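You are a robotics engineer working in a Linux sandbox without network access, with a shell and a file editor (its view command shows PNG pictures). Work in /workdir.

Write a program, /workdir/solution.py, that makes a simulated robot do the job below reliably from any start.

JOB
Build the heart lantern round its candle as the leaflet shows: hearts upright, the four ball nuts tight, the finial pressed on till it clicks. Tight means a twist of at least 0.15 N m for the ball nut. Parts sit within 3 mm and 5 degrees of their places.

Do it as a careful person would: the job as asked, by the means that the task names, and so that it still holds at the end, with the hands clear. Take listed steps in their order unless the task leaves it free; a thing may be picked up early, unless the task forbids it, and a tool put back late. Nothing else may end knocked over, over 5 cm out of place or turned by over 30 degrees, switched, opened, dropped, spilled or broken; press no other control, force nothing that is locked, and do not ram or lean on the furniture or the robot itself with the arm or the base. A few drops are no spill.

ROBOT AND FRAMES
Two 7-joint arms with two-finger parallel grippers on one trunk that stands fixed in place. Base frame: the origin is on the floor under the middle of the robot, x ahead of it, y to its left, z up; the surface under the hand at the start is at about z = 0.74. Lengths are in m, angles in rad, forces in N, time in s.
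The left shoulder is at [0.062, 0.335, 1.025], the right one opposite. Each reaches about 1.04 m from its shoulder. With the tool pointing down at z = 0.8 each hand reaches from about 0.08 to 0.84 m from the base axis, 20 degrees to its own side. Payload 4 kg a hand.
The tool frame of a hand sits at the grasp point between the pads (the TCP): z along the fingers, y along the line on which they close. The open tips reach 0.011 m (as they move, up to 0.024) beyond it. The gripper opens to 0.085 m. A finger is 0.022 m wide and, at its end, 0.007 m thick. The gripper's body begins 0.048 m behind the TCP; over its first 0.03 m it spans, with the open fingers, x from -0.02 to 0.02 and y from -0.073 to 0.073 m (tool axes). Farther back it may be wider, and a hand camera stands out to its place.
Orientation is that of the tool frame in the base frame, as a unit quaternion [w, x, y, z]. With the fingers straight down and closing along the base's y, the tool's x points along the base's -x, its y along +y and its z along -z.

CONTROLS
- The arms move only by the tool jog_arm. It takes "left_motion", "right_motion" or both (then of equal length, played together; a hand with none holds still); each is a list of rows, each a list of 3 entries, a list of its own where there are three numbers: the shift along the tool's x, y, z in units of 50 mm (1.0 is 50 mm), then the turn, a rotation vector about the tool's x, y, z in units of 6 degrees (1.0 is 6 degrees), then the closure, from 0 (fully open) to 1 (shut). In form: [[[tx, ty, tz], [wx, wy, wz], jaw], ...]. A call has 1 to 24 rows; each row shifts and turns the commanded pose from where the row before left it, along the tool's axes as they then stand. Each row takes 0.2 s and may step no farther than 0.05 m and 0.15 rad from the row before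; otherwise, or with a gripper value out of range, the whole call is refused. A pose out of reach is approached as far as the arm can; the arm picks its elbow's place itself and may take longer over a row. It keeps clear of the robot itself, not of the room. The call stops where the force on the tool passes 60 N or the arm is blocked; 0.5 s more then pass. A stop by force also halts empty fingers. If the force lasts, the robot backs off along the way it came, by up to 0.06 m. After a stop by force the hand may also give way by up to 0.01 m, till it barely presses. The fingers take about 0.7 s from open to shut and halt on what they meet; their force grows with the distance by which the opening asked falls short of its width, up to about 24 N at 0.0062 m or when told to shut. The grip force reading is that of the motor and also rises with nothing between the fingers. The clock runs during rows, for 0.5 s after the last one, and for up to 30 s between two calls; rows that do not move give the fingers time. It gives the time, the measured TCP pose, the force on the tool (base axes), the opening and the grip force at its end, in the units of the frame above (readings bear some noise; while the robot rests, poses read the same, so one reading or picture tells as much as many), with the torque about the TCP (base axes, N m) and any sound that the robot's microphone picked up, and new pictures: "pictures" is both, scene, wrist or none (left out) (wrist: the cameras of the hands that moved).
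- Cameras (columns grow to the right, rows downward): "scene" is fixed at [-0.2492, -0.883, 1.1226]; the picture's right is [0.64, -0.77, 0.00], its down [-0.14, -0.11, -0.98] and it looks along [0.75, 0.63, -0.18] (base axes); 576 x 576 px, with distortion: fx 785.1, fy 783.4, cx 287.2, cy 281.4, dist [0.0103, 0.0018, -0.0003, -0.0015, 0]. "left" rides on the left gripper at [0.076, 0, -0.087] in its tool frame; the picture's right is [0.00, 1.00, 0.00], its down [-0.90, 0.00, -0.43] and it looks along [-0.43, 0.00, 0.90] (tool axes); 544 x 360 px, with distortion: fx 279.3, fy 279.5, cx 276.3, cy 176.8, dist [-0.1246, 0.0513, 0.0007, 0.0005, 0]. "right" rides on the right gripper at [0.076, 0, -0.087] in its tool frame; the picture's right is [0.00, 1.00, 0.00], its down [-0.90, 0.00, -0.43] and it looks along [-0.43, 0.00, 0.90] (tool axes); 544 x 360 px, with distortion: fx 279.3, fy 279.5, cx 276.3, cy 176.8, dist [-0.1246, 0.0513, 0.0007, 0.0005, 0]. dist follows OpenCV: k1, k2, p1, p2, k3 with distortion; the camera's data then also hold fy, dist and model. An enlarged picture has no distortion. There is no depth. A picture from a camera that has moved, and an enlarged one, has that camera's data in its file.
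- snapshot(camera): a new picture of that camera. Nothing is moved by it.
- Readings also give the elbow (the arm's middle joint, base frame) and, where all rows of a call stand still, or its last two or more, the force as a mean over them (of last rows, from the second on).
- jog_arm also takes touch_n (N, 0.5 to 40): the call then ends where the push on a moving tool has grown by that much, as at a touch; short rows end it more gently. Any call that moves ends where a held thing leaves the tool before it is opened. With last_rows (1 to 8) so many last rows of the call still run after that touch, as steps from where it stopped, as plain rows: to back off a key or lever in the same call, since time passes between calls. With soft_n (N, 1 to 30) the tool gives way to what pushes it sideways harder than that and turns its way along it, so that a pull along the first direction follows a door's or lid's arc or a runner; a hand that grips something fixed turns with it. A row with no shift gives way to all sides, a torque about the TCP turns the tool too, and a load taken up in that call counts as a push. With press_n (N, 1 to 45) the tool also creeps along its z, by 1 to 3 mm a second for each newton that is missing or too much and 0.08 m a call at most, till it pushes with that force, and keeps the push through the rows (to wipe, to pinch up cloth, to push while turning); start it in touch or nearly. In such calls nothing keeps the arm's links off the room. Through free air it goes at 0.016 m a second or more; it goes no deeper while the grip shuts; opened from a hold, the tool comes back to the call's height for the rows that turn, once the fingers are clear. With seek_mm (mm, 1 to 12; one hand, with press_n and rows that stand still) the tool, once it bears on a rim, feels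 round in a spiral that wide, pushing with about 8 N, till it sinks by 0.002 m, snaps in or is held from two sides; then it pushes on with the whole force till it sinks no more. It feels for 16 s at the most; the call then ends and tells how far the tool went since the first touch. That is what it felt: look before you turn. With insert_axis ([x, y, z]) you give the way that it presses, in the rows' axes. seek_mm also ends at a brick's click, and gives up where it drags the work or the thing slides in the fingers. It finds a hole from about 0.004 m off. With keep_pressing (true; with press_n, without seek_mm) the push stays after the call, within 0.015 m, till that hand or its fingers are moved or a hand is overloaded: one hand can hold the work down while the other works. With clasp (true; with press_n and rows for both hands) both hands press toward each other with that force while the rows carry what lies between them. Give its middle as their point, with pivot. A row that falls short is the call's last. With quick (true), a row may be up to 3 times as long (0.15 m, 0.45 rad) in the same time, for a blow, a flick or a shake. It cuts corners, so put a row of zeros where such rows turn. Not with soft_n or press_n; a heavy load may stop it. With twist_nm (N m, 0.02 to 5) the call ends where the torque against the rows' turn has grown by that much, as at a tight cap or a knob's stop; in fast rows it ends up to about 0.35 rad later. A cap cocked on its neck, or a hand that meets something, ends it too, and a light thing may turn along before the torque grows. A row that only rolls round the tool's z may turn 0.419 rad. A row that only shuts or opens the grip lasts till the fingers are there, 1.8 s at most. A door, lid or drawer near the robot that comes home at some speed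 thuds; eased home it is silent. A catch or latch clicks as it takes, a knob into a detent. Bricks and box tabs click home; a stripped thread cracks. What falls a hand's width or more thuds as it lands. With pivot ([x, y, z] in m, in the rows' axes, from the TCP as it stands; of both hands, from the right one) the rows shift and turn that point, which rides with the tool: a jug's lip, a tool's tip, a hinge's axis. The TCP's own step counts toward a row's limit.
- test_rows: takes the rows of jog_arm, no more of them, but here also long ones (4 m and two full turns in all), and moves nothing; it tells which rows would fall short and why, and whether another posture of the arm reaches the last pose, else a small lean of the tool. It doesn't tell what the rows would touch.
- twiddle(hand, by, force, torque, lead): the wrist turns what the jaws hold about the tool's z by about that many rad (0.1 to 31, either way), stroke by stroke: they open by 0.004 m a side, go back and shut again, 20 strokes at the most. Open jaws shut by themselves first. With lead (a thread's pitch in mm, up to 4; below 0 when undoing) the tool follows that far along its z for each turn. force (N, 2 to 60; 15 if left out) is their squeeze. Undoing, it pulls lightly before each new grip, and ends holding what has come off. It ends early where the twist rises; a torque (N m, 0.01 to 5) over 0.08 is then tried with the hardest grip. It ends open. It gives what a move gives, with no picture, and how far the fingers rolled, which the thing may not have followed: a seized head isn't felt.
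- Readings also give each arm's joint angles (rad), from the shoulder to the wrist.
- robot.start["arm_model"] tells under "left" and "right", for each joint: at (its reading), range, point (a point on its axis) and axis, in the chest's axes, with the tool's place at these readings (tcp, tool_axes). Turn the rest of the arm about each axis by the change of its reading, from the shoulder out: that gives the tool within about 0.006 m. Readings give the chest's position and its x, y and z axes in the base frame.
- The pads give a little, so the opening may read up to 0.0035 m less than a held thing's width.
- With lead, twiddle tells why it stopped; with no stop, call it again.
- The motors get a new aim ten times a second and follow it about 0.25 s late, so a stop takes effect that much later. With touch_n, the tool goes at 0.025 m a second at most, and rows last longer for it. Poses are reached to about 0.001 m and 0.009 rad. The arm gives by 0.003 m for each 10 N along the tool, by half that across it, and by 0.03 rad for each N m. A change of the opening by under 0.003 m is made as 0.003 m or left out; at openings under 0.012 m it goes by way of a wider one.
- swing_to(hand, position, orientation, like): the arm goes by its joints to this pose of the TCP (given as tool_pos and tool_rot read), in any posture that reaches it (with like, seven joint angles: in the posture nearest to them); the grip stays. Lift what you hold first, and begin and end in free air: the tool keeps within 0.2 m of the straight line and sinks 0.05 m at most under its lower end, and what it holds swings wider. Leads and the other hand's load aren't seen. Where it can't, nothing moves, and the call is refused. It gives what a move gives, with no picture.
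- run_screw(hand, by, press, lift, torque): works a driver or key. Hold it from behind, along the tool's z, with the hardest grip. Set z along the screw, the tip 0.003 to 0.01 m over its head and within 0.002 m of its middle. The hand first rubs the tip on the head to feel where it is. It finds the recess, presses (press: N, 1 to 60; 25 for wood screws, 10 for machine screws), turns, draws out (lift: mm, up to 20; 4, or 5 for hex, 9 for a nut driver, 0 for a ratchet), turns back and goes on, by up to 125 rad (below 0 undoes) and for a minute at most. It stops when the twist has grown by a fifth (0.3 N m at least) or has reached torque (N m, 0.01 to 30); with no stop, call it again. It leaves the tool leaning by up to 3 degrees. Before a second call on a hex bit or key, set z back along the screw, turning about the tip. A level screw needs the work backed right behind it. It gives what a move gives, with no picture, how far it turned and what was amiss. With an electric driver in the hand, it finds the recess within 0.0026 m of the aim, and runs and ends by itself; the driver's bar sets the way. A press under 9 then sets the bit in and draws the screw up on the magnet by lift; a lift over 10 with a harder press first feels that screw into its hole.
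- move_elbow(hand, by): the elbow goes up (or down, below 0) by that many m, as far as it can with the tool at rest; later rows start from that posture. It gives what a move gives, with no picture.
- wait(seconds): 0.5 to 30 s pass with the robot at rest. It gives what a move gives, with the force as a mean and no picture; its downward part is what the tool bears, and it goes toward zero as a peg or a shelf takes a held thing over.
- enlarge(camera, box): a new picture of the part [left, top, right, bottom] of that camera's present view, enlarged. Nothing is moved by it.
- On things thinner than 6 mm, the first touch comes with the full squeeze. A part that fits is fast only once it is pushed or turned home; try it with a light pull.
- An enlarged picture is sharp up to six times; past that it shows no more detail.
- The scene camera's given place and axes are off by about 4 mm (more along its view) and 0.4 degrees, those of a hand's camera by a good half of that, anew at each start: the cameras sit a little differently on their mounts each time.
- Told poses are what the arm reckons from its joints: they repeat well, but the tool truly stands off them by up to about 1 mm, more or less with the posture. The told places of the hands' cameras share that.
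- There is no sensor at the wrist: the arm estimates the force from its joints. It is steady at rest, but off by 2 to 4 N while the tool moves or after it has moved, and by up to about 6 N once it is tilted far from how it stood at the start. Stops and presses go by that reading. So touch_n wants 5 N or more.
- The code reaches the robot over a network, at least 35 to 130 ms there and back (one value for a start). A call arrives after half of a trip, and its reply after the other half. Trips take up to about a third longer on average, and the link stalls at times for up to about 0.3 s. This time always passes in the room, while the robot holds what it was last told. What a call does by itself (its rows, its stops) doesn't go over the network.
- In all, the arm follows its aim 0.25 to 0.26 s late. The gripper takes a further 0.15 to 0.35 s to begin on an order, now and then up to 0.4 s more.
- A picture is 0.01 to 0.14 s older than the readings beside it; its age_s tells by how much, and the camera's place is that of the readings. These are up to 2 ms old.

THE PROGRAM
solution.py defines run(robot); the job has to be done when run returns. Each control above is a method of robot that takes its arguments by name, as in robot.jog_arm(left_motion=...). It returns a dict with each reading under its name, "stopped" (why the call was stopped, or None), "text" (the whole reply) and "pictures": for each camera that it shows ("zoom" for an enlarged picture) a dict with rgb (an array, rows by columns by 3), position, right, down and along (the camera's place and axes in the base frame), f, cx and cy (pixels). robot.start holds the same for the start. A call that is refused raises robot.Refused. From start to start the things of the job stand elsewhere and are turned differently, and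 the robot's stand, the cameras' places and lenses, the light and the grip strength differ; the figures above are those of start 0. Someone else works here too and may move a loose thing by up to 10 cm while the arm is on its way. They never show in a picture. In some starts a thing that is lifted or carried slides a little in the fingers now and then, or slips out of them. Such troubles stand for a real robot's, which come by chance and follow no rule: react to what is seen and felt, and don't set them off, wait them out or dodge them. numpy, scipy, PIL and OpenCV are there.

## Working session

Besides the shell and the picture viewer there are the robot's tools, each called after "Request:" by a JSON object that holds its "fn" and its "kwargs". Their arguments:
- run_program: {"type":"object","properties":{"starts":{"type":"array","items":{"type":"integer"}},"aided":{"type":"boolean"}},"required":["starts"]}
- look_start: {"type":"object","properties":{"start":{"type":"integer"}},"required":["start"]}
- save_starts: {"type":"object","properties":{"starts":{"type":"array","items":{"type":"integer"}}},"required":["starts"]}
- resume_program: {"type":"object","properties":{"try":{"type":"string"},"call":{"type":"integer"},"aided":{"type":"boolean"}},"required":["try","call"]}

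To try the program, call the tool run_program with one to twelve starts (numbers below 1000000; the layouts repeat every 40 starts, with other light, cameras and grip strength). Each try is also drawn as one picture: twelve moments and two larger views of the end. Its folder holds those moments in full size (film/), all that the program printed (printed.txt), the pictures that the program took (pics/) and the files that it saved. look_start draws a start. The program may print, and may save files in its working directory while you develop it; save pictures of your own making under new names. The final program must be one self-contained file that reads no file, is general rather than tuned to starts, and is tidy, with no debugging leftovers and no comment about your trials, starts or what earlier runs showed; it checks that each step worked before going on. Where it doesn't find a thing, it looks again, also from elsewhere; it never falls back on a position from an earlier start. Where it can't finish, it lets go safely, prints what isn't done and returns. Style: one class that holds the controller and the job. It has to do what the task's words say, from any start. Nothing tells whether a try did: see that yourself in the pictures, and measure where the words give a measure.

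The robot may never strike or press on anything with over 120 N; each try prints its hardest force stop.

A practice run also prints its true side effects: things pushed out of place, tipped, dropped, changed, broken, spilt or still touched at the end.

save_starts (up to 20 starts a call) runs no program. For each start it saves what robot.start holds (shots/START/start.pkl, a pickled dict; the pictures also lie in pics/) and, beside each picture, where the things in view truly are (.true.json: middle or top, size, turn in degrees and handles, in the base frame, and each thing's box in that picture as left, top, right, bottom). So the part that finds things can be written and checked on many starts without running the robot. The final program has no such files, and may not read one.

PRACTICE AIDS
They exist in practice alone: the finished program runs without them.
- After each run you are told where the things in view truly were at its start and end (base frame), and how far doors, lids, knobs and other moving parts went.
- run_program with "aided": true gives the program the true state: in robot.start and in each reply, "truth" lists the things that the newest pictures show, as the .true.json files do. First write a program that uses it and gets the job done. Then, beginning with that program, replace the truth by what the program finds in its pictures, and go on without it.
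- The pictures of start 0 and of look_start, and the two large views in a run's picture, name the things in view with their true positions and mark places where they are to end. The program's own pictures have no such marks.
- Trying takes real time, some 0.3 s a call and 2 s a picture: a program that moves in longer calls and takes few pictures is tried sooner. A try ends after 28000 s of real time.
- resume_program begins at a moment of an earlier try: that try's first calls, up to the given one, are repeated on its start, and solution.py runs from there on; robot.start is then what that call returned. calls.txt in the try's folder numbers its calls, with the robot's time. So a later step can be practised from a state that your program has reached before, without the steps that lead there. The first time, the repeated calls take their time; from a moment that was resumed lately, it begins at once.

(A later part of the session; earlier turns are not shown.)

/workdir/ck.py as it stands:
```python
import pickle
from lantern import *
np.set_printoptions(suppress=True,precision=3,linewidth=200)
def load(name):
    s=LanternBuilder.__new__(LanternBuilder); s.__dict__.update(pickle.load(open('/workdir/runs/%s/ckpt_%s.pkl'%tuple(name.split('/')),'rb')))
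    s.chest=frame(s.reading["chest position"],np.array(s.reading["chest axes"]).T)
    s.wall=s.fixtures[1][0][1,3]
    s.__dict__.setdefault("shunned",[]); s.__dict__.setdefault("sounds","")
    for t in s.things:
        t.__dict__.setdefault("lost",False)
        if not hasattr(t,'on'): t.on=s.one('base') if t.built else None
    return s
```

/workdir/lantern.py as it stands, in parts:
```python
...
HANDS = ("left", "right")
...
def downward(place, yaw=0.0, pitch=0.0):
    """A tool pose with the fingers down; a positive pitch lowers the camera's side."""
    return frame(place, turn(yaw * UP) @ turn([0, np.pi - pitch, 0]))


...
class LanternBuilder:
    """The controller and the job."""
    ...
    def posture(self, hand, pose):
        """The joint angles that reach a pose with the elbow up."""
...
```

Request:
{"fn": "run_program", "kwargs": {"starts": [24,25,28,29], "aided": true}}

```text
start 24: the program ran to its end; ended at 260 s after 167 calls; force stops 0; side effects: none; picture: runs/044_start24/film.png
truly, at the start (base frame, m): lantern base middle [0.637, -0.02, 0.749], turned 4.0 degrees; corner post middle [0.695, 0.387, 0.821], turned -90.0 degrees; red heart panel middle [0.724, -0.242, 0.807], turned -84.0 degrees; corner post middle [0.695, 0.329, 0.821], turned -90.0 degrees; pink heart panel middle [0.737, -0.369, 0.807], turned -84.0 degrees; corner post middle [0.695, 0.271, 0.821], turned -90.0 degrees; red heart panel middle [0.682, -0.375, 0.807], turned -84.0 degrees; corner post middle [0.695, 0.213, 0.821], turned -90.0 degrees; pink heart panel middle [0.669, -0.247, 0.807], turned -84.0 degrees; gold candle cup middle [0.6, 0.3, 0.769], turned -90.0 degrees; battery pillar candle middle [0.6, 0.38, 0.799],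 turned -90.0 degrees; lantern roof middle [0.544, -0.325, 0.787], turned -84.0 degrees; ball nut middle [0.697, 0.478, 0.751], turned 43.0 degrees; ball nut middle [0.534, 0.451, 0.751], turned -154.0 degrees; ball nut middle [0.655, 0.098, 0.751], turned -109.0 degrees; ball nut middle [0.437, 0.403, 0.751], turned -84.0 degrees
truly, at the end (base frame, m): lantern base middle [0.501, -0.008, 0.749], turned 0.0 degrees; corner post middle [0.695, 0.387, 0.821], turned -90.0 degrees; red heart panel middle [0.724, -0.242, 0.807], turned -84.0 degrees; corner post middle [0.695, 0.329, 0.821], turned -90.0 degrees; pink heart panel middle [0.737, -0.369, 0.807], turned -84.0 degrees; corner post middle [0.695, 0.271, 0.821], turned -90.0 degrees; red heart panel middle [0.682, -0.375, 0.807], turned -84.0 degrees; corner post middle [0.695, 0.213, 0.821], turned -90.0 degrees; pink heart panel middle [0.669, -0.247, 0.807], turned -84.0 degrees; gold candle cup middle [0.501, -0.008, 0.759], turned -90.0 degrees; battery pillar candle middle [0.6, 0.38, 0.799], turned -90.0 degrees; lantern roof middle [0.544, -0.325, 0.787], turned -84.0 degrees; ball nut middle [0.697, 0.478, 0.751], turned 43.0 degrees; ball nut middle [0.534, 0.451, 0.751], turned -154.0 degrees; ball nut middle [0.505, 0.342, 0.766], turned -94.0 degrees; ball nut middle [0.437, 0.403, 0.751], turned -84.0 degrees
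  #23 t38 l  (562.4,43.8,1109.7) y-0.2 t25.3 F [0.5, 2.3, -0.8] Mz -0.05 w85.3 q1.7,-1.2    {'left hand out of reach, approached as far as the arm can': 'row 1 (row 1: joint 1 at its end (1 is at the shoulder); short by 0.021 m and 0.0 rad)'}
  #25 t39 l  (562.6,43.3,1110.6) y0.4 t25.5 F [1.9, 1.8, -0.1] Mz 0.02 w85.3 q1.7,-1.2    {'left hand out of reach, approached as far as the arm can': 'row 1 (row 1: joint 1 at its end (1 is at the shoulder); short by 0.047 m and 0.0 rad)'}
  TROUBLE #26 the left hand didn't get to its place | attempt>advance>survey>calibrate>travel
  #55 t75 l  (562.6,43.2,1110.2) y-0.0 t25.4 F [0.0, 1.3, -0.4] Mz 0.07 w85.3 q1.7,-1.2    {'left hand out of reach, approached as far as the arm can': 'row 1 (row 1: joint 1 at its end (1 is at the shoulder); short by 0.02 m and 0.0 rad)'}
  #57 t76 l  (563.3,42.6,1110.2) y-0.0 t25.5 F [1.2, 1.6, 0.0] Mz 0.03 w85.3 q1.7,-1.2    {'left hand out of reach, approached as far as the arm can': 'row 1 (row 1: joint 1 at its end (1 is at the shoulder); short by 0.047 m and 0.0 rad)'}
  TROUBLE #58 the left hand didn't get to its place | attempt>advance>survey>calibrate>travel
DONE
== CKPT end call 167 t 259.9 real 298

start 25: the program ran to its end; ended at 213 s after 123 calls; force stops 0; side effects: none; picture: runs/044_start25/film.png
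truly, at the start (base frame, m): lantern base middle [0.603, -0.085, 0.749], turned -86.0 degrees; corner post middle [0.666, 0.364, 0.821], turned -88.0 degrees; red heart panel middle [0.654, -0.322, 0.807], turned -81.0 degrees; corner post middle [0.668, 0.306, 0.821], turned -88.0 degrees; pink heart panel middle [0.673, -0.449, 0.807], turned -81.0 degrees; corner post middle [0.669, 0.248, 0.821], turned -88.0 degrees; red heart panel middle [0.618, -0.457, 0.807], turned -81.0 degrees; corner post middle [0.671, 0.19, 0.821], turned -88.0 degrees; pink heart panel middle [0.599, -0.33, 0.807], turned -81.0 degrees; gold candle cup middle [0.573, 0.274, 0.769], turned -88.0 degrees; battery pillar candle middle [0.578, 0.061, 0.784], turned 155.0 degrees; lantern roof middle [0.478, -0.414, 0.787], turned -81.0 degrees; ball nut middle [0.367, 0.321, 0.751], turned 59.0 degrees; ball nut middle [0.367, 0.038, 0.751], turned -140.0 degrees; ball nut middle [0.528, 0.379, 0.766], turned 55.0 degrees; ball nut middle [0.667, 0.02, 0.751], turned 90.0 degrees
truly, at the end (base frame, m): lantern base middle [0.489, -0.01, 0.749], turned -90.0 degrees; corner post middle [0.666, 0.364, 0.821], turned -88.0 degrees; red heart panel middle [0.654, -0.322, 0.807], turned -81.0 degrees; corner post middle [0.668, 0.306, 0.821], turned -88.0 degrees; pink heart panel middle [0.673, -0.449, 0.807], turned -81.0 degrees; corner post middle [0.669, 0.248, 0.821], turned -88.0 degrees; red heart panel middle [0.618, -0.457, 0.807], turned -81.0 degrees; corner post middle [0.671, 0.19, 0.821], turned -88.0 degrees; pink heart panel middle [0.599, -0.33, 0.807], turned -81.0 degrees; gold candle cup middle [0.49, -0.01, 0.759], turned -90.0 degrees; battery pillar candle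 middle [0.477, 0.211, 0.799], turned 171.0 degrees; lantern roof middle [0.478, -0.414, 0.787], turned -81.0 degrees; ball nut middle [0.367, 0.321, 0.751], turned 59.0 degrees; ball nut middle [0.42, 0.432, 0.751], turned -80.0 degrees; ball nut middle [0.528, 0.379, 0.766], turned 55.0 degrees; ball nut middle [0.479, 0.311, 0.766], turned 165.0 degrees
DONE
== CKPT end call 123 t 212.5 real 265

start 28: the program ran to its end; ended at 205 s after 122 calls; force stops 0; side effects: none; picture: runs/044_start28/film.png
truly, at the start (base frame, m): lantern base middle [0.648, -0.011, 0.749], turned 75.0 degrees; corner post middle [0.713, 0.435, 0.821], turned -85.0 degrees; red heart panel middle [0.713, -0.263, 0.807], turned -88.0 degrees; corner post middle [0.717, 0.377, 0.821], turned -85.0 degrees; pink heart panel middle [0.718, -0.391, 0.807], turned -88.0 degrees; corner post middle [0.722, 0.319, 0.821], turned -85.0 degrees; red heart panel middle [0.663, -0.393, 0.807], turned -88.0 degrees; corner post middle [0.727, 0.261, 0.821], turned -85.0 degrees; pink heart panel middle [0.658, -0.265, 0.807], turned -88.0 degrees; gold candle cup middle [0.625, 0.34, 0.769], turned -85.0 degrees; battery pillar candle middle [0.618, 0.42, 0.799], turned -85.0 degrees; lantern roof middle [0.528, -0.334, 0.787], turned -88.0 degrees; ball nut middle [0.427, 0.396, 0.751], turned 140.0 degrees; ball nut middle [0.563, 0.427, 0.766], turned 24.0 degrees; ball nut middle [0.586, 0.132, 0.751], turned 26.0 degrees; ball nut middle [0.422, 0.047, 0.751], turned -84.0 degrees
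truly, at the end (base frame, m): lantern base middle [0.492, 0.0, 0.749], turned 90.0 degrees; corner post middle [0.713, 0.435, 0.821], turned -85.0 degrees; red heart panel middle [0.713, -0.263, 0.807], turned -88.0 degrees; corner post middle [0.717, 0.377, 0.821], turned -85.0 degrees; pink heart panel middle [0.718, -0.391, 0.807], turned -88.0 degrees; corner post middle [0.722, 0.319, 0.821], turned -85.0 degrees; red heart panel middle [0.663, -0.393, 0.807], turned -88.0 degrees; corner post middle [0.727, 0.261, 0.821], turned -85.0 degrees; pink heart panel middle [0.658, -0.265, 0.807], turned -88.0 degrees; gold candle cup middle [0.493, -0.001, 0.759], turned -176.0 degrees; battery pillar candle middle [0.618, 0.42, 0.799], turned -85.0 degrees; lantern roof middle [0.528, -0.334, 0.787], turned -88.0 degrees; ball nut middle [0.427, 0.396, 0.751], turned 140.0 degrees; ball nut middle [0.563, 0.427, 0.766], turned 24.0 degrees; ball nut middle [0.537, 0.351, 0.766], turned 40.0 degrees; ball nut middle [0.457, 0.17, 0.751], turned -54.0 degrees
DONE
== CKPT end call 122 t 204.7 real 253

start 29: the program ran to its end; ended at 451 s after 314 calls; force stops 0; side effects: none; picture: runs/044_start29/film.png
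truly, at the start (base frame, m): lantern base middle [0.59, 0.075, 0.749], turned -133.0 degrees; corner post middle [0.617, 0.5, 0.821], turned -77.0 degrees; red heart panel middle [0.665, -0.127, 0.807], turned -81.0 degrees; corner post middle [0.63, 0.444, 0.821], turned -77.0 degrees; pink heart panel middle [0.686, -0.253, 0.807], turned -81.0 degrees; corner post middle [0.644, 0.387, 0.821], turned -77.0 degrees; red heart panel middle [0.632, -0.262, 0.807], turned -81.0 degrees; corner post middle [0.657, 0.331, 0.821], turned -77.0 degrees; pink heart panel middle [0.61, -0.136, 0.807], turned -81.0 degrees; gold candle cup middle [0.545, 0.394, 0.769], turned -77.0 degrees; battery pillar candle middle [0.526, 0.471, 0.799], turned -77.0 degrees; lantern roof middle [0.491, -0.221, 0.787], turned -81.0 degrees; ball nut middle [0.429, 0.572, 0.751], turned 115.0 degrees; ball nut middle [0.456, 0.367, 0.766], turned 24.0 degrees; ball nut middle [0.493, 0.586, 0.751], turned -103.0 degrees; ball nut middle [0.536, 0.209, 0.751], turned 57.0 degrees
truly, at the end (base frame, m): lantern base middle [0.49, 0.019, 0.749], turned -90.0 degrees; corner post middle [0.436, 0.074, 0.824], turned 91.0 degrees; red heart panel middle [0.436, 0.018, 0.822], turned -90.0 degrees; corner post middle [0.545, 0.074, 0.824], turned 0.0 degrees; pink heart panel middle [0.686, -0.253, 0.807], turned -81.0 degrees; corner post middle [0.545, -0.037, 0.824], turned -91.0 degrees; red heart panel middle [0.546, 0.019, 0.822], turned 90.0 degrees; corner post middle [0.436, -0.036, 0.824], turned 179.0 degrees; pink heart panel middle [0.61, -0.136, 0.807], turned -81.0 degrees; gold candle cup middle [0.491, 0.019, 0.759], turned -76.0 degrees; battery pillar candle middle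 [0.49, 0.019, 0.793], turned -137.0 degrees; lantern roof middle [0.491, -0.221, 0.787], turned -81.0 degrees; ball nut middle [0.429, 0.572, 0.751], turned 115.0 degrees; ball nut middle [0.456, 0.367, 0.766], turned 24.0 degrees; ball nut middle [0.407, 0.189, 0.751], turned 43.0 degrees; heart finial middle [0.512, 0.311, 0.762], turned -90.0 degrees
  fit6 spot #62 (393.9,33.7,747.0) y-92.9 t87.7 d [0. 0. 0.] q0.00
  TROUBLE #62 the finial isn't where it was | put_aside>shift>take>grasp>spot
  RECOVERED finial #63-84 (394.7,33.7,747.0) y-80.9 t87.7 -> (415.9,-59.2,747.0) y-90.8 t87.7
DONE
== CKPT end call 314 t 450.8 real 597
```

```bash
cd /workdir && sed -n 1,100p runs/044_start24/log.txt | cut -c1-230; python3 - <<'EOF'
import ck
s=ck.load('044_start24/finding_the_parts'); m=s.reading['arm_model']
print(m['left']['range'],m['right']['range'],s.wall)
EOF
```

```text
  #1 t5 l  (449.3,374.0,1081.3) y-7.1 t0.2 F [0.7, -0.7, 0.6] Mz -0.11 w85.3 q2.2,0.0    
  #2 t6 l  (449.9,376.4,1081.2) y0.1 t0.3 F [0.7, -1.9, -0.3] Mz -0.12 w85.3 q2.2,-0.1    
  #3 t8 l  (449.8,376.4,1079.6) y0.1 t0.3 F [1.7, 0.6, 0.7] Mz -0.06 w85.3 q2.2,-0.1    
  #4 t9 r  (535.8,-90.1,1110.0) y180.0 t0.2 F [-0.8, 0.5, -0.7] Mz -0.05 w85.3 q-0.6,2.5    
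  #5 t14 r  (557.4,-321.5,1110.1) y27.5 t21.7 F [-0.1, 0.0, -1.3] Mz 0.08 w85.3 q-0.1,0.4    
  #6 t16 r  (560.2,-360.0,1110.0) y0.3 t25.7 F [-1.5, -0.9, 0.4] Mz -0.01 w85.3 q0.0,0.1    
  #8 t17 r  (560.2,-359.6,1109.9) y0.4 t25.7 F [-1.6, -0.9, 0.4] Mz 0.01 w85.3 q0.0,0.1    
  #9 t19 r  (559.9,-139.3,1109.9) y0.4 t25.7 F [0.2, 0.6, -0.5] Mz -0.09 w85.3 q-0.1,-0.6    
  #11 t21 r  (450.1,-386.1,1109.6) y0.1 t0.3 F [-1.3, 1.3, -0.5] Mz -0.02 w85.3 q0.1,0.2    
  #12 t23 r  (450.1,-385.6,1079.8) y0.1 t0.2 F [-0.9, 0.4, -0.3] Mz 0.06 w85.3 q0.1,0.2    
  #13 t24 l  (450.0,376.2,1110.0) y0.0 t0.2 F [-0.3, 0.3, -0.7] Mz -0.06 w85.3 q2.2,-0.0    
  #14 t25 l  (560.2,441.0,1109.9) y-0.0 t25.4 F [0.1, 1.4, -0.2] Mz -0.14 w85.3 q2.2,0.1    
  #16 t26 l  (559.0,440.0,1109.9) y-0.0 t25.4 F [0.3, 1.1, -0.3] Mz -0.13 w85.3 q2.2,0.1    
  #17 t28 l  (559.2,249.0,1109.6) y-0.0 t25.4 F [0.6, 1.4, 0.7] Mz 0.05 w85.3 q2.2,-0.4    
  #19 t29 l  (559.2,249.4,1109.9) y-0.0 t25.4 F [0.3, 1.5, 0.0] Mz 0.08 w85.3 q2.2,-0.4    
  #20 t31 l  (560.1,59.8,1109.3) y-0.0 t25.3 F [-0.5, 2.0, 0.5] Mz 0.01 w85.3 q2.0,-1.1    
  #21 t32 l move_elbow (560.0,60.3,1109.4) y-0.2 t25.4 F [-0.5, 2.1, 0.5] Mz 0.01 w85.3 q2.0,-1.1  {'by': 0.2}  
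  #23 t38 l  (562.4,43.8,1109.7) y-0.2 t25.3 F [0.5, 2.3, -0.8] Mz -0.05 w85.3 q1.7,-1.2    {'left hand out of reach, approached as far as the arm can': 'row 1 (row 1: joint 1 at its end (1 is at the shoulder); short by 0.021 m an
  #24 t38 l move_elbow (562.2,43.8,1109.8) y-0.2 t25.3 F [0.6, 2.2, -1.0] Mz -0.04 w85.3 q1.7,-1.2  {'by': 0.2}  
  #25 t39 l  (562.6,43.3,1110.6) y0.4 t25.5 F [1.9, 1.8, -0.1] Mz 0.02 w85.3 q1.7,-1.2    {'left hand out of reach, approached as far as the arm can': 'row 1 (row 1: joint 1 at its end (1 is at the shoulder); short by 0.047 m and 
  #26 t40 l move_elbow (562.9,43.5,1110.1) y0.4 t25.5 F [1.6, 2.0, 0.1] Mz 0.01 w85.3 q1.7,-1.2  {'by': 0.2}  
  TROUBLE #26 the left hand didn't get to its place | attempt>advance>survey>calibrate>travel
== CKPT trouble1 call 27 t 39.9 real 45
  #28 t41 l swing_to (562.4,43.3,1110.5) y0.4 t25.5 F [0.3, 1.1, -0.8] Mz -0.04 w85.3 q1.6,-1.2    
    SWING like [ 3.07 -0.6   1.88  1.31  0.98  1.4  -1.15] got [3.06, -0.759, 1.611, 1.307, 1.196, 1.593, -1.243] elbow [0.345, 0.341, 1.335] wall 0.577
  #29 t42 l swing_to (562.5,43.3,1110.4) y0.4 t25.5 F [0.2, 0.9, -0.8] Mz -0.03 w85.3 q1.6,-1.2    
    SWING like [ 3.06 -0.63  1.82  1.31  1.02  1.44 -1.18] got [3.06, -0.757, 1.613, 1.307, 1.196, 1.593, -1.243] elbow [0.345, 0.341, 1.335] wall 0.577
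  #30 t42 l swing_to (562.5,43.3,1110.5) y0.4 t25.5 F [0.2, 1.2, -0.9] Mz -0.03 w85.3 q1.6,-1.2    
    SWING like [ 3.06 -0.63  1.83  1.31  1.02  1.44 -1.18] got [3.06, -0.757, 1.613, 1.307, 1.196, 1.593, -1.243] elbow [0.345, 0.341, 1.335] wall 0.577
  #31 t43 l swing_to (562.5,43.3,1110.5) y0.4 t25.5 F [0.2, 1.0, -0.8] Mz -0.03 w85.3 q1.6,-1.2    
    SWING like [ 3.06 -0.63  1.83  1.31  1.02  1.44 -1.18] got [3.06, -0.757, 1.613, 1.307, 1.196, 1.593, -1.243] elbow [0.345, 0.341, 1.335] wall 0.577
  #32 t44 l swing_to (562.5,43.3,1110.4) y0.4 t25.5 F [0.1, 1.1, -0.7] Mz -0.04 w85.3 q1.6,-1.2    
    SWING like [ 3.06 -0.63  1.83  1.31  1.02  1.44 -1.18] got [3.06, -0.757, 1.613, 1.307, 1.196, 1.593, -1.243] elbow [0.345, 0.341, 1.335] wall 0.577
  #33 t45 l swing_to (562.5,43.3,1110.5) y0.4 t25.5 F [0.2, 1.0, -1.0] Mz -0.03 w85.3 q1.6,-1.2    
    SWING like [ 3.06 -0.63  1.83  1.31  1.02  1.44 -1.18] got [3.06, -0.757, 1.613, 1.307, 1.196, 1.593, -1.243] elbow [0.345, 0.341, 1.335] wall 0.577
  #34 t47 l  (449.6,376.3,1110.6) y-0.1 t0.1 F [2.3, -1.0, -0.1] Mz -0.19 w85.3 q1.3,-0.7 E11   
  #35 t50 l move_elbow (450.1,375.9,1110.1) y-0.1 t0.0 F [0.9, -1.2, 0.2] Mz -0.05 w85.3 q2.3,-0.0  {'by': 0.2}  
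  #36 t51 l  (450.2,375.9,1079.6) y0.0 t0.0 F [1.4, -0.5, 0.7] Mz 0.03 w85.3 q2.3,-0.0    
  #37 t52 r  (450.2,-385.6,1110.5) y0.1 t0.2 F [0.0, 0.8, -0.7] Mz 0.07 w85.3 q0.1,0.2    
  #38 t54 r  (560.2,-360.1,1110.0) y0.0 t25.2 F [-0.5, -0.4, -0.2] Mz 0.05 w85.3 q0.0,0.1    
  #40 t55 r  (560.3,-360.0,1110.1) y0.0 t25.3 F [-0.6, -0.4, -0.1] Mz 0.06 w85.3 q0.0,0.1    
  #41 t57 r  (560.1,-139.1,1109.7) y-0.2 t25.5 F [-0.2, -0.8, 0.3] Mz 0.17 w85.3 q-0.1,-0.6    
  #43 t59 r  (450.1,-386.1,1109.9) y0.2 t0.1 F [-1.5, 0.3, -1.2] Mz -0.11 w85.3 q0.1,0.2    
  #44 t60 r  (450.5,-385.6,1079.8) y0.2 t0.1 F [-0.5, -0.1, -0.1] Mz -0.14 w85.3 q0.1,0.2    
  #45 t61 l  (450.2,376.5,1110.1) y-0.1 t0.0 F [0.9, -0.2, -0.3] Mz -0.27 w85.3 q2.3,-0.0    
  #46 t63 l  (559.9,440.4,1109.4) y-0.1 t25.2 F [-0.8, 1.7, -0.6] Mz 0.0 w85.3 q2.3,0.2    
  #48 t64 l  (559.5,440.4,1109.3) y-0.1 t25.3 F [-0.8, 1.8, -0.4] Mz -0.01 w85.3 q2.3,0.2    
  #49 t66 l  (559.8,249.8,1109.9) y-0.0 t25.5 F [0.9, 1.8, -0.8] Mz 0.07 w85.3 q2.3,-0.4    
  #51 t67 l  (559.9,250.2,1110.1) y-0.0 t25.5 F [0.7, 1.7, -0.8] Mz 0.07 w85.3 q2.3,-0.4    
  #52 t68 l  (560.2,60.4,1109.5) y-0.0 t25.5 F [0.4, 2.4, -0.8] Mz -0.11 w85.3 q2.0,-1.1    
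  #53 t69 l move_elbow (560.1,60.1,1109.6) y-0.0 t25.5 F [0.2, 2.1, -1.0] Mz -0.09 w85.3 q2.0,-1.1  {'by': 0.2}  
  #55 t75 l  (562.6,43.2,1110.2) y-0.0 t25.4 F [0.0, 1.3, -0.4] Mz 0.07 w85.3 q1.7,-1.2    {'left hand out of reach, approached as far as the arm can': 'row 1 (row 1: joint 1 at its end (1 is at the shoulder); short by 0.02 m and 
  #56 t76 l move_elbow (562.5,43.2,1110.2) y-0.0 t25.5 F [-0.2, 1.2, -0.6] Mz 0.07 w85.3 q1.7,-1.2  {'by': 0.2}  
  #57 t76 l  (563.3,42.6,1110.2) y-0.0 t25.5 F [1.2, 1.6, 0.0] Mz 0.03 w85.3 q1.7,-1.2    {'left hand out of reach, approached as far as the arm can': 'row 1 (row 1: joint 1 at its end (1 is at the shoulder); short by 0.047 m and 
  #58 t77 l move_elbow (563.3,42.7,1110.2) y-0.0 t25.5 F [1.1, 1.7, 0.0] Mz 0.02 w85.3 q1.7,-1.2  {'by': 0.2}  
  TROUBLE #58 the left hand didn't get to its place | attempt>advance>survey>calibrate>travel
== CKPT trouble2 call 59 t 77.4 real 85
  #60 t83 l swing_to (563.5,42.9,1109.2) y0.1 t25.5 F [0.2, 1.6, 0.2] Mz 0.21 w85.3 q1.0,-0.3    
    SWING like [ 3.07 -0.61  1.88  1.3   0.98  1.41 -1.15] got [1.229, 0.478, 0.965, 1.302, -0.239, 1.133, -0.349] elbow [0.134, 0.146, 1.396] wall 0.577
  #61 t85 l  (450.1,376.4,1110.0) y-0.2 t0.1 F [2.2, 0.0, 0.5] Mz -0.03 w85.3 q1.0,0.4    
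  #62 t87 l  (450.1,376.1,1079.9) y-0.2 t0.3 F [2.0, 0.2, 1.0] Mz 0.03 w85.3 q1.0,0.4    
  #63 t88 r  (450.0,-385.6,1110.1) y0.2 t0.1 F [-0.9, -0.4, -1.6] Mz 0.02 w85.3 q0.1,0.2    
  #64 t89 r  (560.4,-359.9,1110.8) y-0.0 t25.7 F [-0.3, 0.4, -0.9] Mz 0.13 w85.3 q0.0,0.1    
  #66 t91 r  (559.8,-139.4,1109.4) y-0.0 t25.5 F [-0.6, -0.8, -0.4] Mz 0.17 w85.3 q-0.1,-0.6    
  #67 t92 r  (559.7,-139.6,1109.6) y0.1 t25.7 F [-0.6, -0.7, -0.3] Mz 0.13 w85.3 q-0.1,-0.6    
  #69 t95 r  (449.6,-385.8,1110.2) y-0.0 t0.3 F [0.0, 0.0, -1.2] Mz -0.02 w85.3 q0.1,0.2    
  #70 t96 r  (450.1,-385.6,1080.1) y0.1 t0.1 F [-1.6, 0.6, -0.7] Mz -0.13 w85.3 q0.1,0.2    
  #71 t97 l  (449.9,376.1,1109.6) y-0.2 t0.2 F [1.8, -1.2, -1.0] Mz -0.14 w85.3 q1.0,0.4    
  #72 t98 l  (560.7,440.8,1109.8) y-0.1 t25.4 F [-0.4, 0.7, 1.1] Mz -0.08 w85.3 q1.0,0.6    
  #74 t100 l  (560.2,439.2,1109.3) y-0.1 t25.4 F [-0.5, 0.8, 1.5] Mz -0.04 w85.3 q1.0,0.6    
  #75 t102 l  (560.3,248.7,1109.2) y-0.1 t25.4 F [0.1, 2.2, -0.5] Mz -0.06 w85.3 q1.0,0.0    
  #77 t102 l  (560.3,249.7,1109.3) y-0.1 t25.4 F [0.1, 2.5, -0.4] Mz -0.08 w85.3 q1.0,0.0    
  #78 t104 l  (560.1,59.7,1109.7) y-0.1 t25.4 F [0.9, 1.0, -0.2] Mz 0.11 w85.3 q1.0,-0.3    
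  #79 t106 l move_elbow (560.1,60.2,1110.1) y-0.1 t25.4 F [1.2, 0.5, -0.6] Mz 0.05 w85.3 q0.5,-0.5  {'by': 0.2}  
  #81 t112 l  (575.0,-50.7,1110.0) y0.2 t25.0 F [-0.3, 1.3, 0.6] Mz -0.09 w85.3 q0.4,-0.7    
  #82 t114 l  (575.0,-50.7,910.1) y0.0 t25.0 F [0.7, 1.9, 0.6] Mz 0.09 w85.3 q0.4,-0.8    
  #84 t116 l  (575.0,-51.3,939.6) y0.0 t25.0 F [1.4, 0.9, -0.9] Mz -0.02 w85.3 q0.4,-0.7    
  #85 t120 l  (595.2,-7.9,939.4) y-80.0 t0.2 F [1.8, 0.0, 0.7] Mz 0.17 w85.3 q-0.1,0.8    
  #87 t120 l  (595.4,-8.4,940.1) y-80.0 t0.2 F [2.1, 0.1, 0.9] Mz 0.16 w85.3 q-0.1,0.8    
  #88 t124 l  (608.3,18.4,940.2) y0.3 t0.2 F [0.4, -1.0, -0.4] Mz -0.11 w85.3 q0.2,-0.4    
  #90 t126 l  (595.4,-33.6,940.4) y80.0 t0.2 F [1.6, 0.8, 0.6] Mz -0.11 w85.3 q0.5,-1.8    
  #91 t128 l  (595.3,-33.5,940.6) y79.9 t0.2 F [1.7, 0.7, 0.5] Mz -0.11 w85.3 q0.5,-1.8    
  fit1 calibrate #92 (636.2,-21.1,740.0) y3.4 t0.0 d [-1.8 -0.1  0. ] q0.99
  #93 t130 l  (594.3,-33.9,1080.0) y79.9 t3.2 F [0.9, -0.1, -0.3] Mz 0.03 w85.3 q0.5,-1.9    
  #94 t134 l  (448.4,375.8,1079.9) y0.2 t0.3 F [1.9, -1.6, 0.1] Mz -0.06 w85.3 q-0.1,0.1    
  #95 t137 r  (572.9,-51.9,1080.1) y0.2 t25.0 F [-1.1, -0.3, -0.4] Mz 0.0 w85.3 q-0.1,-0.8    
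  #96 t140 r  (573.5,-50.4,911.0) y0.2 t25.0 F [-0.3, 1.0, 1.5] Mz -0.11 w85.3 q-0.0,-1.0    
  #98 t141 r  (573.7,-50.0,940.7) y0.0 t25.0 F [-1.1, -0.4, 0.4] Mz 0.03 w85.3 q-0.0,-0.9    
  #99 t144 r  (593.7,-7.8,939.8) y-79.7 t0.3 F [-0.9, 0.5, -0.2] Mz 0.02 w85.3 q0.1,-1.9    
  #101 t148 r  (606.3,19.4,940.7) y0.1 t0.3 F [-0.4, 0.0, -0.6] Mz -0.12 w85.3 q-0.1,-0.6    
  #102 t149 r  (606.4,19.3,940.6) y-0.0 t0.3 F [-0.4, -0.1, -0.6] Mz -0.1 w85.3 q-0.1,-0.6    
  #104 t152 r  (593.3,-33.8,940.7) y80.3 t0.5 F [-0.5, 0.4, 0.1] Mz -0.29 w85.3 q-0.4,0.7    
  #105 t153 r  (593.3,-33.6,940.5) y80.2 t0.4 F [-0.4, 0.4, 0.1] Mz -0.28 w85.3 q-0.4,0.7    
  fit2 calibrate #106 (637.4,-20.7,740.0) y3.6 t0.0 d [1.2 0.4 0. ] q1.00
  fit3 survey #106 (606.0,-318.7,740.0) y6.0 t0.0 d [-2.   0.3  0. ] q0.82
  fit4 survey #106 (593.9,300.1,740.0) y-0.1 t0.0 d [-2.1  3.1  0. ] q0.83
== CKPT finding_the_parts call 106 t 153.0 real 163
  #107 t156 r  (593.4,-34.3,1080.4) y80.2 t0.4 F [-0.6, 0.1, -0.1] Mz 0.04 w85.3 q-0.4,0.8    
  #108 t159 r  (449.9,-385.6,1079.4) y-0.1 t0.3 F [0.0, 0.3, -0.8] Mz -0.01 w85.3 q-0.1,0.1    
  #109 t162 l  (477.5,22.1,1079.2) y10.1 t0.3 F [1.4, 0.5, -0.2] Mz -0.14 w52.6 q-0.2,-0.9    
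[[-3.05433, 3.05433], [-2.19911, 2.19911], [-3.05433, 3.05433], [0.03491, 2.53073], [-3.05433, 3.05433], [-2.04204, 2.04204], [-3.05433, 3.05433]] [[-3.05433, 3.05433], [-2.19911, 2.19911], [-3.05433, 3.05433], [0.03491, 2.53073], [-3.05433, 3.05433], [-2.04204, 2.04204], [-3.05433, 3.05433]] 0.5770000000000004
```

Request:
{"fn": "save_starts", "kwargs": {"starts": [20,21,22,23,24,25,26,27,28,29,30,31]}}

```text
shots/20: start.pkl, pics/000_scene.true.json, pics/000_right.true.json, pics/000_left.true.json
shots/21: start.pkl, pics/000_scene.true.json, pics/000_right.true.json, pics/000_left.true.json
shots/22: start.pkl, pics/000_scene.true.json, pics/000_right.true.json, pics/000_left.true.json
shots/23: start.pkl, pics/000_scene.true.json, pics/000_right.true.json, pics/000_left.true.json
shots/24: start.pkl, pics/000_scene.true.json, pics/000_right.true.json, pics/000_left.true.json
shots/25: start.pkl, pics/000_scene.true.json, pics/000_right.true.json, pics/000_left.true.json
shots/26: start.pkl, pics/000_scene.true.json, pics/000_right.true.json, pics/000_left.true.json
shots/27: start.pkl, pics/000_scene.true.json, pics/000_right.true.json, pics/000_left.true.json
shots/28: start.pkl, pics/000_scene.true.json, pics/000_right.true.json, pics/000_left.true.json
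shots/29: start.pkl, pics/000_scene.true.json, pics/000_right.true.json, pics/000_left.true.json
shots/30: start.pkl, pics/000_scene.true.json, pics/000_right.true.json, pics/000_left.true.json
shots/31: start.pkl, pics/000_scene.true.json, pics/000_right.true.json, pics/000_left.true.json
```

```bash
cd /workdir && cat ik.py mock.py | head -150; grep -h "POSTS" runs/044_start29/log.txt | head
```

```text
from lantern import *
class Arm:
    def __init__(s,reading,hand):
        m=reading['arm_model'][hand]; s.at=np.array(m['at']); s.P=np.array(m['point'])+reading['chest position']; s.A=np.array(m['axis'])
        s.T=frame(np.array(m['tcp'])+reading['chest position'],np.array(m['tool_axes']).T); s.q=np.array(reading[hand+'_joint angles']); s.W=np.ones(7); s.lam=.02
    def fk(s,q):
        G=np.eye(4); P=[];A=[]
        for p,a,d in zip(s.P,s.A,q-s.at):
            P.append(apply(G,p)); A.append(G[:3,:3]@a); R=turn(a*d); G=G@frame(p-R@p,R)
        T=G@s.T; P=np.array(P);A=np.array(A)
        return T,P,np.vstack([np.cross(A,T[:3,3]-P).T,A.T])
    def to(s,goal,n=3):
        for _ in range(40):
            T,P,J=s.fk(s.q); e=np.r_[goal[:3,3]-T[:3,3],turn_of(goal[:3,:3]@T[:3,:3].T)]
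            if abs(e).max()<1e-3: break
            Jw=J*s.W; dq=s.W*(Jw.T@np.linalg.solve(Jw@Jw.T+s.lam**2*np.eye(6),e)); s.q=s.q+dq*min(1,.08/abs(dq).max())
        return P[3]
import pickle,sys,traceback
from lantern import *
import ck
def brief(T): return f"({T[0,3]*1e3:.0f},{T[1,3]*1e3:.0f},{T[2,3]*1e3:.0f}) y{np.degrees(yaw_of(T)):.0f} t{np.degrees(min(tilt_of(T),np.pi-tilt_of(T))):.0f}"
class Mock(LanternBuilder):
    loud=False; want=0
    def __init__(s,name):
        s.__dict__.update(ck.load(name).__dict__); s.robot=SimpleNamespace(Refused=KeyError); s.bias={h:np.zeros(3) for h in HANDS}; s.seen=dict(s.aim); s.P=dict(s.aim); s.rows=0; s.step='x'; s.done=[]; s.notes=[]
        for h in HANDS: s.sync(h)
    def sync(s,h):
        P=s.P[h]; s.reading[h+'_tool_pos']=P[:3,3].copy(); x,y,z,w=Rotation.from_matrix(P[:3,:3]).as_quat(); s.reading[h+'_tool_rot']=[w,x,y,z]
        s.reading[h+'_joint angles']=s.posture(h,P); s.reading[h+'_elbow']=s.shoulder[h]+.4*UP
    def call(s,control,**a):
        r={'stopped':None,'heard':'snap' if 'press_n' in a else None}
        s.sounds+=r['heard'] or ''
        if control=='twiddle': r.update({'stopped':'rose to the torque','fingers rolled':a['by']}); s.reading[a['hand']+'_grip_width']=.032
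        for h in HANDS:
            for t,w,j in a.get(h+'_motion',[]):
                s.P[h]=s.P[h]@frame(np.array(t)*.05,turn(np.array(w)*6*DEG)); s.rows+=1
                q=s.posture(h,s.P[h])
                if s.slack(h,s.P[h])<-.006 or abs(q[5])<.15 or abs(q[4])>2.4 or abs(q[5])>2.08 or abs(q[3])>2.5 or abs(q[6])>2.95: print('   !!reach',h,brief(s.P[h]),q.round(2),round(s.slack(h,s.P[h]),3),[f.name for f in traceback.extract_stack()][-6:-2])
                s.reading[h+'_grip_width']=(1-j)*OPENING if j<1 else (girth(s.held[h].kind,inverse(s.held[h].grip)) if s.held[h] else s.want)
            s.sync(h)
            if s.loud and h+'_motion' in a: print('  ',h[0],brief(s.P[h]),s.posture(h,s.P[h]).round(1))
        return r
    def feel(s,hand,goal,force=8):
        t=s.held[hand]; who=sys._getframe(1).f_code.co_name
        if who=='set_on_stud': goal=raised(goal,.008)
        if who=='insert': goal=raised(goal,.006)
        if who=='walk_round': goal=raised(goal,.015)
        if who=='drag': goal=raised(goal,.022)
        if who=='fit_panel': goal=raised(goal,.009)
        if who=='lift_by_rim': s.want=.01
        if who=='hand_over': s.want=.013
        s.move(hand,goal); return 0
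    def plan(s,hand,thing,goals,holds=None):
        out=LanternBuilder.plan(s,hand,thing,goals,holds)
        if out[1] is not None: s.want=girth(thing.kind,out[1])-.001
        return out
    def spot(s,*a): pass
    def put_aside(s,t): s.notes.append('aside '+t.kind); LanternBuilder.put_aside(s,t)
    def meeting(s,t,h):
        p=LanternBuilder.meeting(s,t,h); print("   meet",*[brief(p@x) for x in h]); return p
    def turn_over(s,t,a,b,h):
        p=t.pose; s.picks=[]; LanternBuilder.turn_over(s,t,a,b,h); print('   turn',t.kind,round(np.degrees(tilt_of(a))),brief(p),'|',' > '.join(s.picks))
    def set_jaw(s,h,w):
        getattr(s,'picks',[]).append(f'{brief(s.aim[h])} s{s.strain(h,s.aim[h]):.2f}'); return LanternBuilder.set_jaw(s,h,w)
    def look(s,hand): return SimpleNamespace(tool=s.P[hand])
    def sight(s,hand,*a,**k): s.seen[hand]=s.P[hand]; return s.held[hand].grip,1
    def find_stud(s,hand,seat): return (s.one('base').pose@seat)[:3,3]
    def examine(s,nut):
        if not all(s.reaches('left',p) for p in s.round_views(nut)) or s.clearance(s.round_views(nut),s.body(.04),[nut])<.02: s.put_aside(nut); print('   aside')
        s.use('left')
        for p in s.round_views(nut): s.approach('left',p)
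        if not hasattr(nut,'ex'):
            nut.ex=1
            if s.tilts: t=s.tilts.pop(); nut.pose=frame([*nut.pose[:2,3],s.surface(nut.pose[:3,3])],yaw=np.random.rand()*6)@tipped(t*DEG)
if __name__=='__main__':
    for name in sys.argv[1:]:
        s=Mock(name); s.tilts=[120,130,160]; print(name)
        for nm,step,*a in s.steps()[13:]:
            try: step(*a)
            except Trouble as e: print('  ',nm,e); break
        else: s.withdraw(); print('  ok',s.rows)
    POSTS #230 [(435.0, -37.0, 824.0), (435.0, 73.0, 824.0), (545.0, -37.0, 824.0), (545.0, 73.0, 824.0)]
    POSTS #265 [(435.0, -37.0, 824.0), (435.0, 73.0, 824.0), (545.0, -37.0, 825.0), (545.0, 74.0, 825.0)]
    POSTS #267 [(435.0, -37.0, 824.0), (435.0, 74.0, 824.0), (546.0, -37.0, 825.0), (546.0, 74.0, 825.0)]
    POSTS #269 [(435.0, -37.0, 824.0), (435.0, 74.0, 824.0), (545.0, -37.0, 824.0), (545.0, 74.0, 824.0)]
    POSTS #301 [(435.0, -37.0, 825.0), (435.0, 74.0, 824.0), (545.0, -37.0, 824.0), (545.0, 74.0, 824.0)]
    POSTS #304 [(436.0, -36.0, 824.0), (436.0, 73.0, 824.0), (545.0, -37.0, 824.0), (545.0, 74.0, 824.0)]
    POSTS #306 [(436.0, -36.0, 825.0), (436.0, 74.0, 825.0), (545.0, -37.0, 824.0), (545.0, 74.0, 824.0)]
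    POSTS #308 [(436.0, -36.0, 824.0), (436.0, 74.0, 824.0), (545.0, -37.0, 824.0), (545.0, 74.0, 824.0)]
```

```bash
cd /workdir && python3 - <<'EOF'
import pickle,numpy as np
from lantern import *
np.set_printoptions(suppress=True,precision=2,linewidth=220)
for k in range(32):
    st=pickle.load(open(f'shots/{k}/start.pkl','rb'))
    s=LanternBuilder(SimpleNamespace(start=st))
    print(k,*[f"{h[0]} {np.array(st[h+'_tool_pos'])} q {np.array(st[h+'_joint angles'])} e {np.array(st[h+'_elbow'])}" for h in HANDS],np.array(st['chest position']))
print(s.links, s.posture('left',downward([0.45, 1.15 * s.shoulder['left'][1], 1.08], np.pi)))
EOF
grep -h "q-\?[12]\.[0-9],\|q-\?3\.[0-9]," runs/04[01]*/log.txt | awk '{print FILENAME, $0}' | grep -o " [lr] .*q-\?[123]\.[0-9]," | sed 's/.*\( [lr] \).*q\(.*\),/\2/' | wc -l
```

```text
0 l [0.53 0.38 1.05] q [ 0.45  0.49  0.92  1.36 -0.39  1.48 -2.7 ] e [0.25 0.25 1.39] r [ 0.45 -0.11  1.09] q [ 0.23  0.34 -0.41  1.33  0.14  1.49  2.51] e [ 0.2  -0.3   1.42] [-0.    0.    1.02]
1 l [0.49 0.25 1.  ] q [-0.34  0.45 -0.79  1.58  0.34  1.24  2.63] e [0.23 0.4  1.41] r [ 0.53 -0.12  1.02] q [ 0.06  0.6  -0.67  1.23  0.36  1.42  2.45] e [ 0.29 -0.32  1.37] [0.   0.   1.02]
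2 l [0.54 0.44 0.99] q [ 0.37  0.64  1.05  1.44 -0.55  1.38 -2.44] e [0.3  0.25 1.36] r [ 0.53 -0.12  0.98] q [ 0.09  0.62 -0.6   1.32  0.34  1.31  2.45] e [ 0.3  -0.31  1.37] [-0.    0.    1.02]
3 l [0.53 0.34 1.02] q [ 0.56  0.53  0.99  1.44 -0.44  1.41 -2.71] e [0.25 0.22 1.39] r [ 0.37 -0.05  1.09] q [ 0.62  0.27 -0.16  1.4   0.04  1.47  2.37] e [ 0.15 -0.27  1.43] [-0.   -0.    1.02]
4 l [0.48 0.26 1.08] q [-0.48  0.43 -1.    1.41  0.36  1.5   2.63] e [0.21 0.42 1.41] r [ 0.5  -0.22  0.99] q [-0.33  0.53 -0.89  1.55  0.43  1.26  2.51] e [ 0.26 -0.4   1.39] [ 0.   -0.    1.02]
5 l [0.43 0.33 1.07] q [-0.94  0.58 -1.55  1.59  0.58  1.54  2.51] e [0.18 0.52 1.38] r [ 0.45 -0.07  1.01] q [ 0.34  0.45 -0.38  1.42  0.17  1.31  2.41] e [ 0.23 -0.27  1.41] [0.   0.   1.02]
6 l [0.42 0.42 1.09] q [ 0.15  0.14  0.48  1.58 -0.07  1.44 -2.81] e [0.12 0.33 1.44] r [0.38 0.01 1.08] q [ 0.84  0.36  0.04  1.32 -0.01  1.46  2.34] e [ 0.16 -0.22  1.42] [-0.   -0.    1.02]
7 l [0.5  0.41 1.05] q [ 0.42  0.44  0.95  1.45 -0.36  1.44 -2.61] e [0.23 0.26 1.4 ] r [ 0.38 -0.03  1.06] q [ 0.71  0.31 -0.07  1.44  0.02  1.39  2.36] e [ 0.16 -0.25  1.43] [-0.   -0.    1.02]
8 l [0.5  0.22 1.01] q [-0.17  0.44 -0.63  1.5   0.27  1.29  2.65] e [0.23 0.37 1.41] r [ 0.51 -0.19  1.01] q [-0.24  0.56 -0.89  1.44  0.44  1.34  2.47] e [ 0.27 -0.39  1.38] [-0.   -0.    1.02]
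9 l [0.51 0.19 0.99] q [-0.26  0.6  -0.95  1.46  0.49  1.33  2.42] e [0.28 0.4  1.38] r [ 0.43 -0.16  1.06] q [-0.06  0.32 -0.69  1.52  0.21  1.38  2.5 ] e [ 0.19 -0.35  1.42] [-0.   -0.    1.02]
10 l [0.55 0.32 0.99] q [-0.53  0.69 -1.02  1.4   0.58  1.37  2.65] e [0.28 0.47 1.35] r [ 0.51 -0.19  1.03] q [-0.2   0.54 -0.85  1.37  0.4   1.41  2.5 ] e [ 0.27 -0.38  1.39] [-0.    0.    1.03]
11 l [0.47 0.27 1.03] q [-0.59  0.51 -1.14  1.56  0.47  1.38  2.54] e [0.22 0.45 1.4 ] r [ 0.45 -0.11  1.04] q [ 0.13  0.4  -0.57  1.46  0.21  1.35  2.43] e [ 0.22 -0.32  1.41] [-0.    0.    1.02]
12 l [0.52 0.35 0.99] q [ 0.43  0.47  0.73  1.55 -0.32  1.24 -2.8 ] e [0.24 0.25 1.4 ] r [ 0.44 -0.13  1.07] q [-0.01  0.37 -0.72  1.41  0.24  1.45  2.43] e [ 0.21 -0.34  1.42] [ 0.   -0.    1.02]
13 l [0.49 0.23 1.06] q [-0.46  0.57 -1.2   1.39  0.53  1.53  2.44] e [0.25 0.44 1.38] r [ 0.44 -0.14  1.06] q [-0.02  0.35 -0.69  1.47  0.22  1.4   2.47] e [ 0.2  -0.34  1.42] [-0.   -0.    1.02]
14 l [0.49 0.32 1.04] q [-0.75  0.6  -1.31  1.5   0.58  1.48  2.58] e [0.22 0.5  1.38] r [ 0.45 -0.09  1.05] q [ 0.32  0.39 -0.35  1.38  0.13  1.4   2.48] e [ 0.21 -0.29  1.42] [-0.    0.    1.02]
15 l [0.49 0.32 1.07] q [-0.67  0.47 -1.09  1.43  0.41  1.49  2.73] e [0.2  0.45 1.4 ] r [ 0.44 -0.14  1.05] q [-0.02  0.35 -0.67  1.52  0.22  1.35  2.47] e [ 0.2  -0.34  1.42] [-0.   -0.    1.02]
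16 l [0.48 0.4  0.99] q [ 0.47  0.43  0.92  1.65 -0.36  1.24 -2.62] e [0.23 0.25 1.4 ] r [0.38 0.01 1.08] q [ 0.87  0.37  0.07  1.29 -0.03  1.48  2.34] e [ 0.16 -0.22  1.42] [ 0.   -0.    1.02]
17 l [0.46 0.29 1.08] q [-0.68  0.44 -1.18  1.49  0.4   1.49  2.64] e [0.19 0.45 1.41] r [ 0.43 -0.16  1.06] q [-0.11  0.34 -0.76  1.51  0.23  1.39  2.48] e [ 0.19 -0.35  1.42] [0.   0.   1.02]
18 l [0.48 0.45 1.06] q [ 0.12  0.32  0.58  1.48 -0.18  1.39 -2.67] e [0.2  0.32 1.42] r [ 0.46 -0.06  1.08] q [ 0.14  0.5  -0.78  1.24  0.35  1.53  2.27] e [ 0.26 -0.31  1.4 ] [0.   0.   1.02]
19 l [0.53 0.25 1.01] q [-0.46  0.68 -1.17  1.42  0.62  1.45  2.45] e [0.29 0.46 1.35] r [ 0.44 -0.13  1.08] q [ 0.01  0.36 -0.69  1.41  0.23  1.46  2.45] e [ 0.2  -0.34  1.42] [-0.   -0.    1.02]
20 l [0.41 0.2  1.09] q [-0.17  0.2  -0.64  1.53  0.12  1.45  2.67] e [0.14 0.35 1.44] r [ 0.45 -0.1   1.09] q [ 0.22  0.37 -0.46  1.31  0.16  1.5   2.47] e [ 0.21 -0.3   1.42] [-0.   -0.    1.02]
21 l [0.48 0.26 1.02] q [-0.16  0.34 -0.45  1.59  0.15  1.25  2.83] e [0.19 0.36 1.42] r [ 0.53 -0.14  1.02] q [ 0.02  0.57 -0.65  1.29  0.34  1.39  2.48] e [ 0.28 -0.33  1.38] [-0.   -0.    1.02]
22 l [0.5  0.37 1.03] q [ 0.32  0.36  0.59  1.51 -0.2   1.33 -2.85] e [0.21 0.29 1.42] r [ 0.45 -0.08  1.05] q [ 0.3   0.41 -0.4   1.36  0.15  1.41  2.45] e [ 0.22 -0.29  1.41] [0.   0.   1.02]
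23 l [0.52 0.35 1.02] q [ 0.54  0.48  0.91  1.47 -0.38  1.38 -2.75] e [0.24 0.23 1.4 ] r [ 0.45 -0.1   1.05] q [ 0.25  0.38 -0.42  1.4   0.15  1.4   2.47] e [ 0.21 -0.3   1.42] [-0.   -0.    1.02]
24 l [0.44 0.32 1.08] q [ 2.17 -0.72  1.34  1.6   0.7   1.7   2.35] e [0.22 0.55 1.34] r [ 0.54 -0.09  1.02] q [ 0.17  0.62 -0.58  1.16  0.33  1.45  2.44] e [ 0.3  -0.3   1.37] [ 0.   -0.    1.02]
25 l [0.49 0.25 1.05] q [-0.1   0.34 -0.42  1.47  0.14  1.37  2.81] e [0.2  0.35 1.42] r [ 0.44 -0.12  1.04] q [ 0.07  0.4  -0.64  1.46  0.24  1.36  2.42] e [ 0.22 -0.33  1.41] [ 0.   -0.    1.02]
26 l [0.45 0.31 1.04] q [-0.84  0.55 -1.41  1.62  0.55  1.44  2.52] e [0.19 0.5  1.39] r [ 0.52 -0.15  1.02] q [-0.02  0.55 -0.66  1.32  0.34  1.38  2.51] e [ 0.28 -0.34  1.39] [-0.    0.    1.02]
27 l [0.48 0.26 1.03] q [-0.51  0.47 -1.03  1.53  0.41  1.37  2.58] e [0.22 0.43 1.4 ] r [ 0.43 -0.17  1.09] q [-0.17  0.3  -0.79  1.46  0.21  1.48  2.52] e [ 0.18 -0.36  1.43] [0.   0.   1.02]
28 l [0.52 0.28 1.03] q [-0.49  0.58 -1.04  1.41  0.5   1.43  2.6 ] e [0.25 0.44 1.38] r [ 0.52 -0.15  1.  ] q [-0.01  0.56 -0.63  1.38  0.33  1.32  2.51] e [ 0.28 -0.34  1.38] [-0.    0.    1.02]
29 l [0.5  0.57 1.04] q [-0.1   0.51  0.68  1.29 -0.31  1.45 -2.38] e [0.27 0.36 1.39] r [0.38 0.01 1.02] q [ 0.81  0.39 -0.01  1.44  0.01  1.31  2.31] e [ 0.18 -0.22  1.41] [-0.    0.    1.02]
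30 l [0.47 0.28 1.03] q [-0.65  0.52 -1.23  1.57  0.5   1.4   2.52] e [0.22 0.46 1.39] r [ 0.52 -0.16  1.02] q [-0.05  0.54 -0.67  1.35  0.33  1.37  2.52] e [ 0.27 -0.35  1.39] [-0.    0.    1.02]
31 l [0.49 0.45 1.04] q [ 0.31  0.42  0.86  1.47 -0.32  1.4  -2.57] e [0.23 0.28 1.41] r [ 0.38 -0.02  1.09] q [ 0.77  0.32 -0.02  1.33  0.01  1.49  2.36] e [ 0.16 -0.24  1.42] [-0.   -0.    1.02]
[0.42 0.31 0.31] [-0.13  0.19  0.    1.53  0.    1.42  0.13]
19
```

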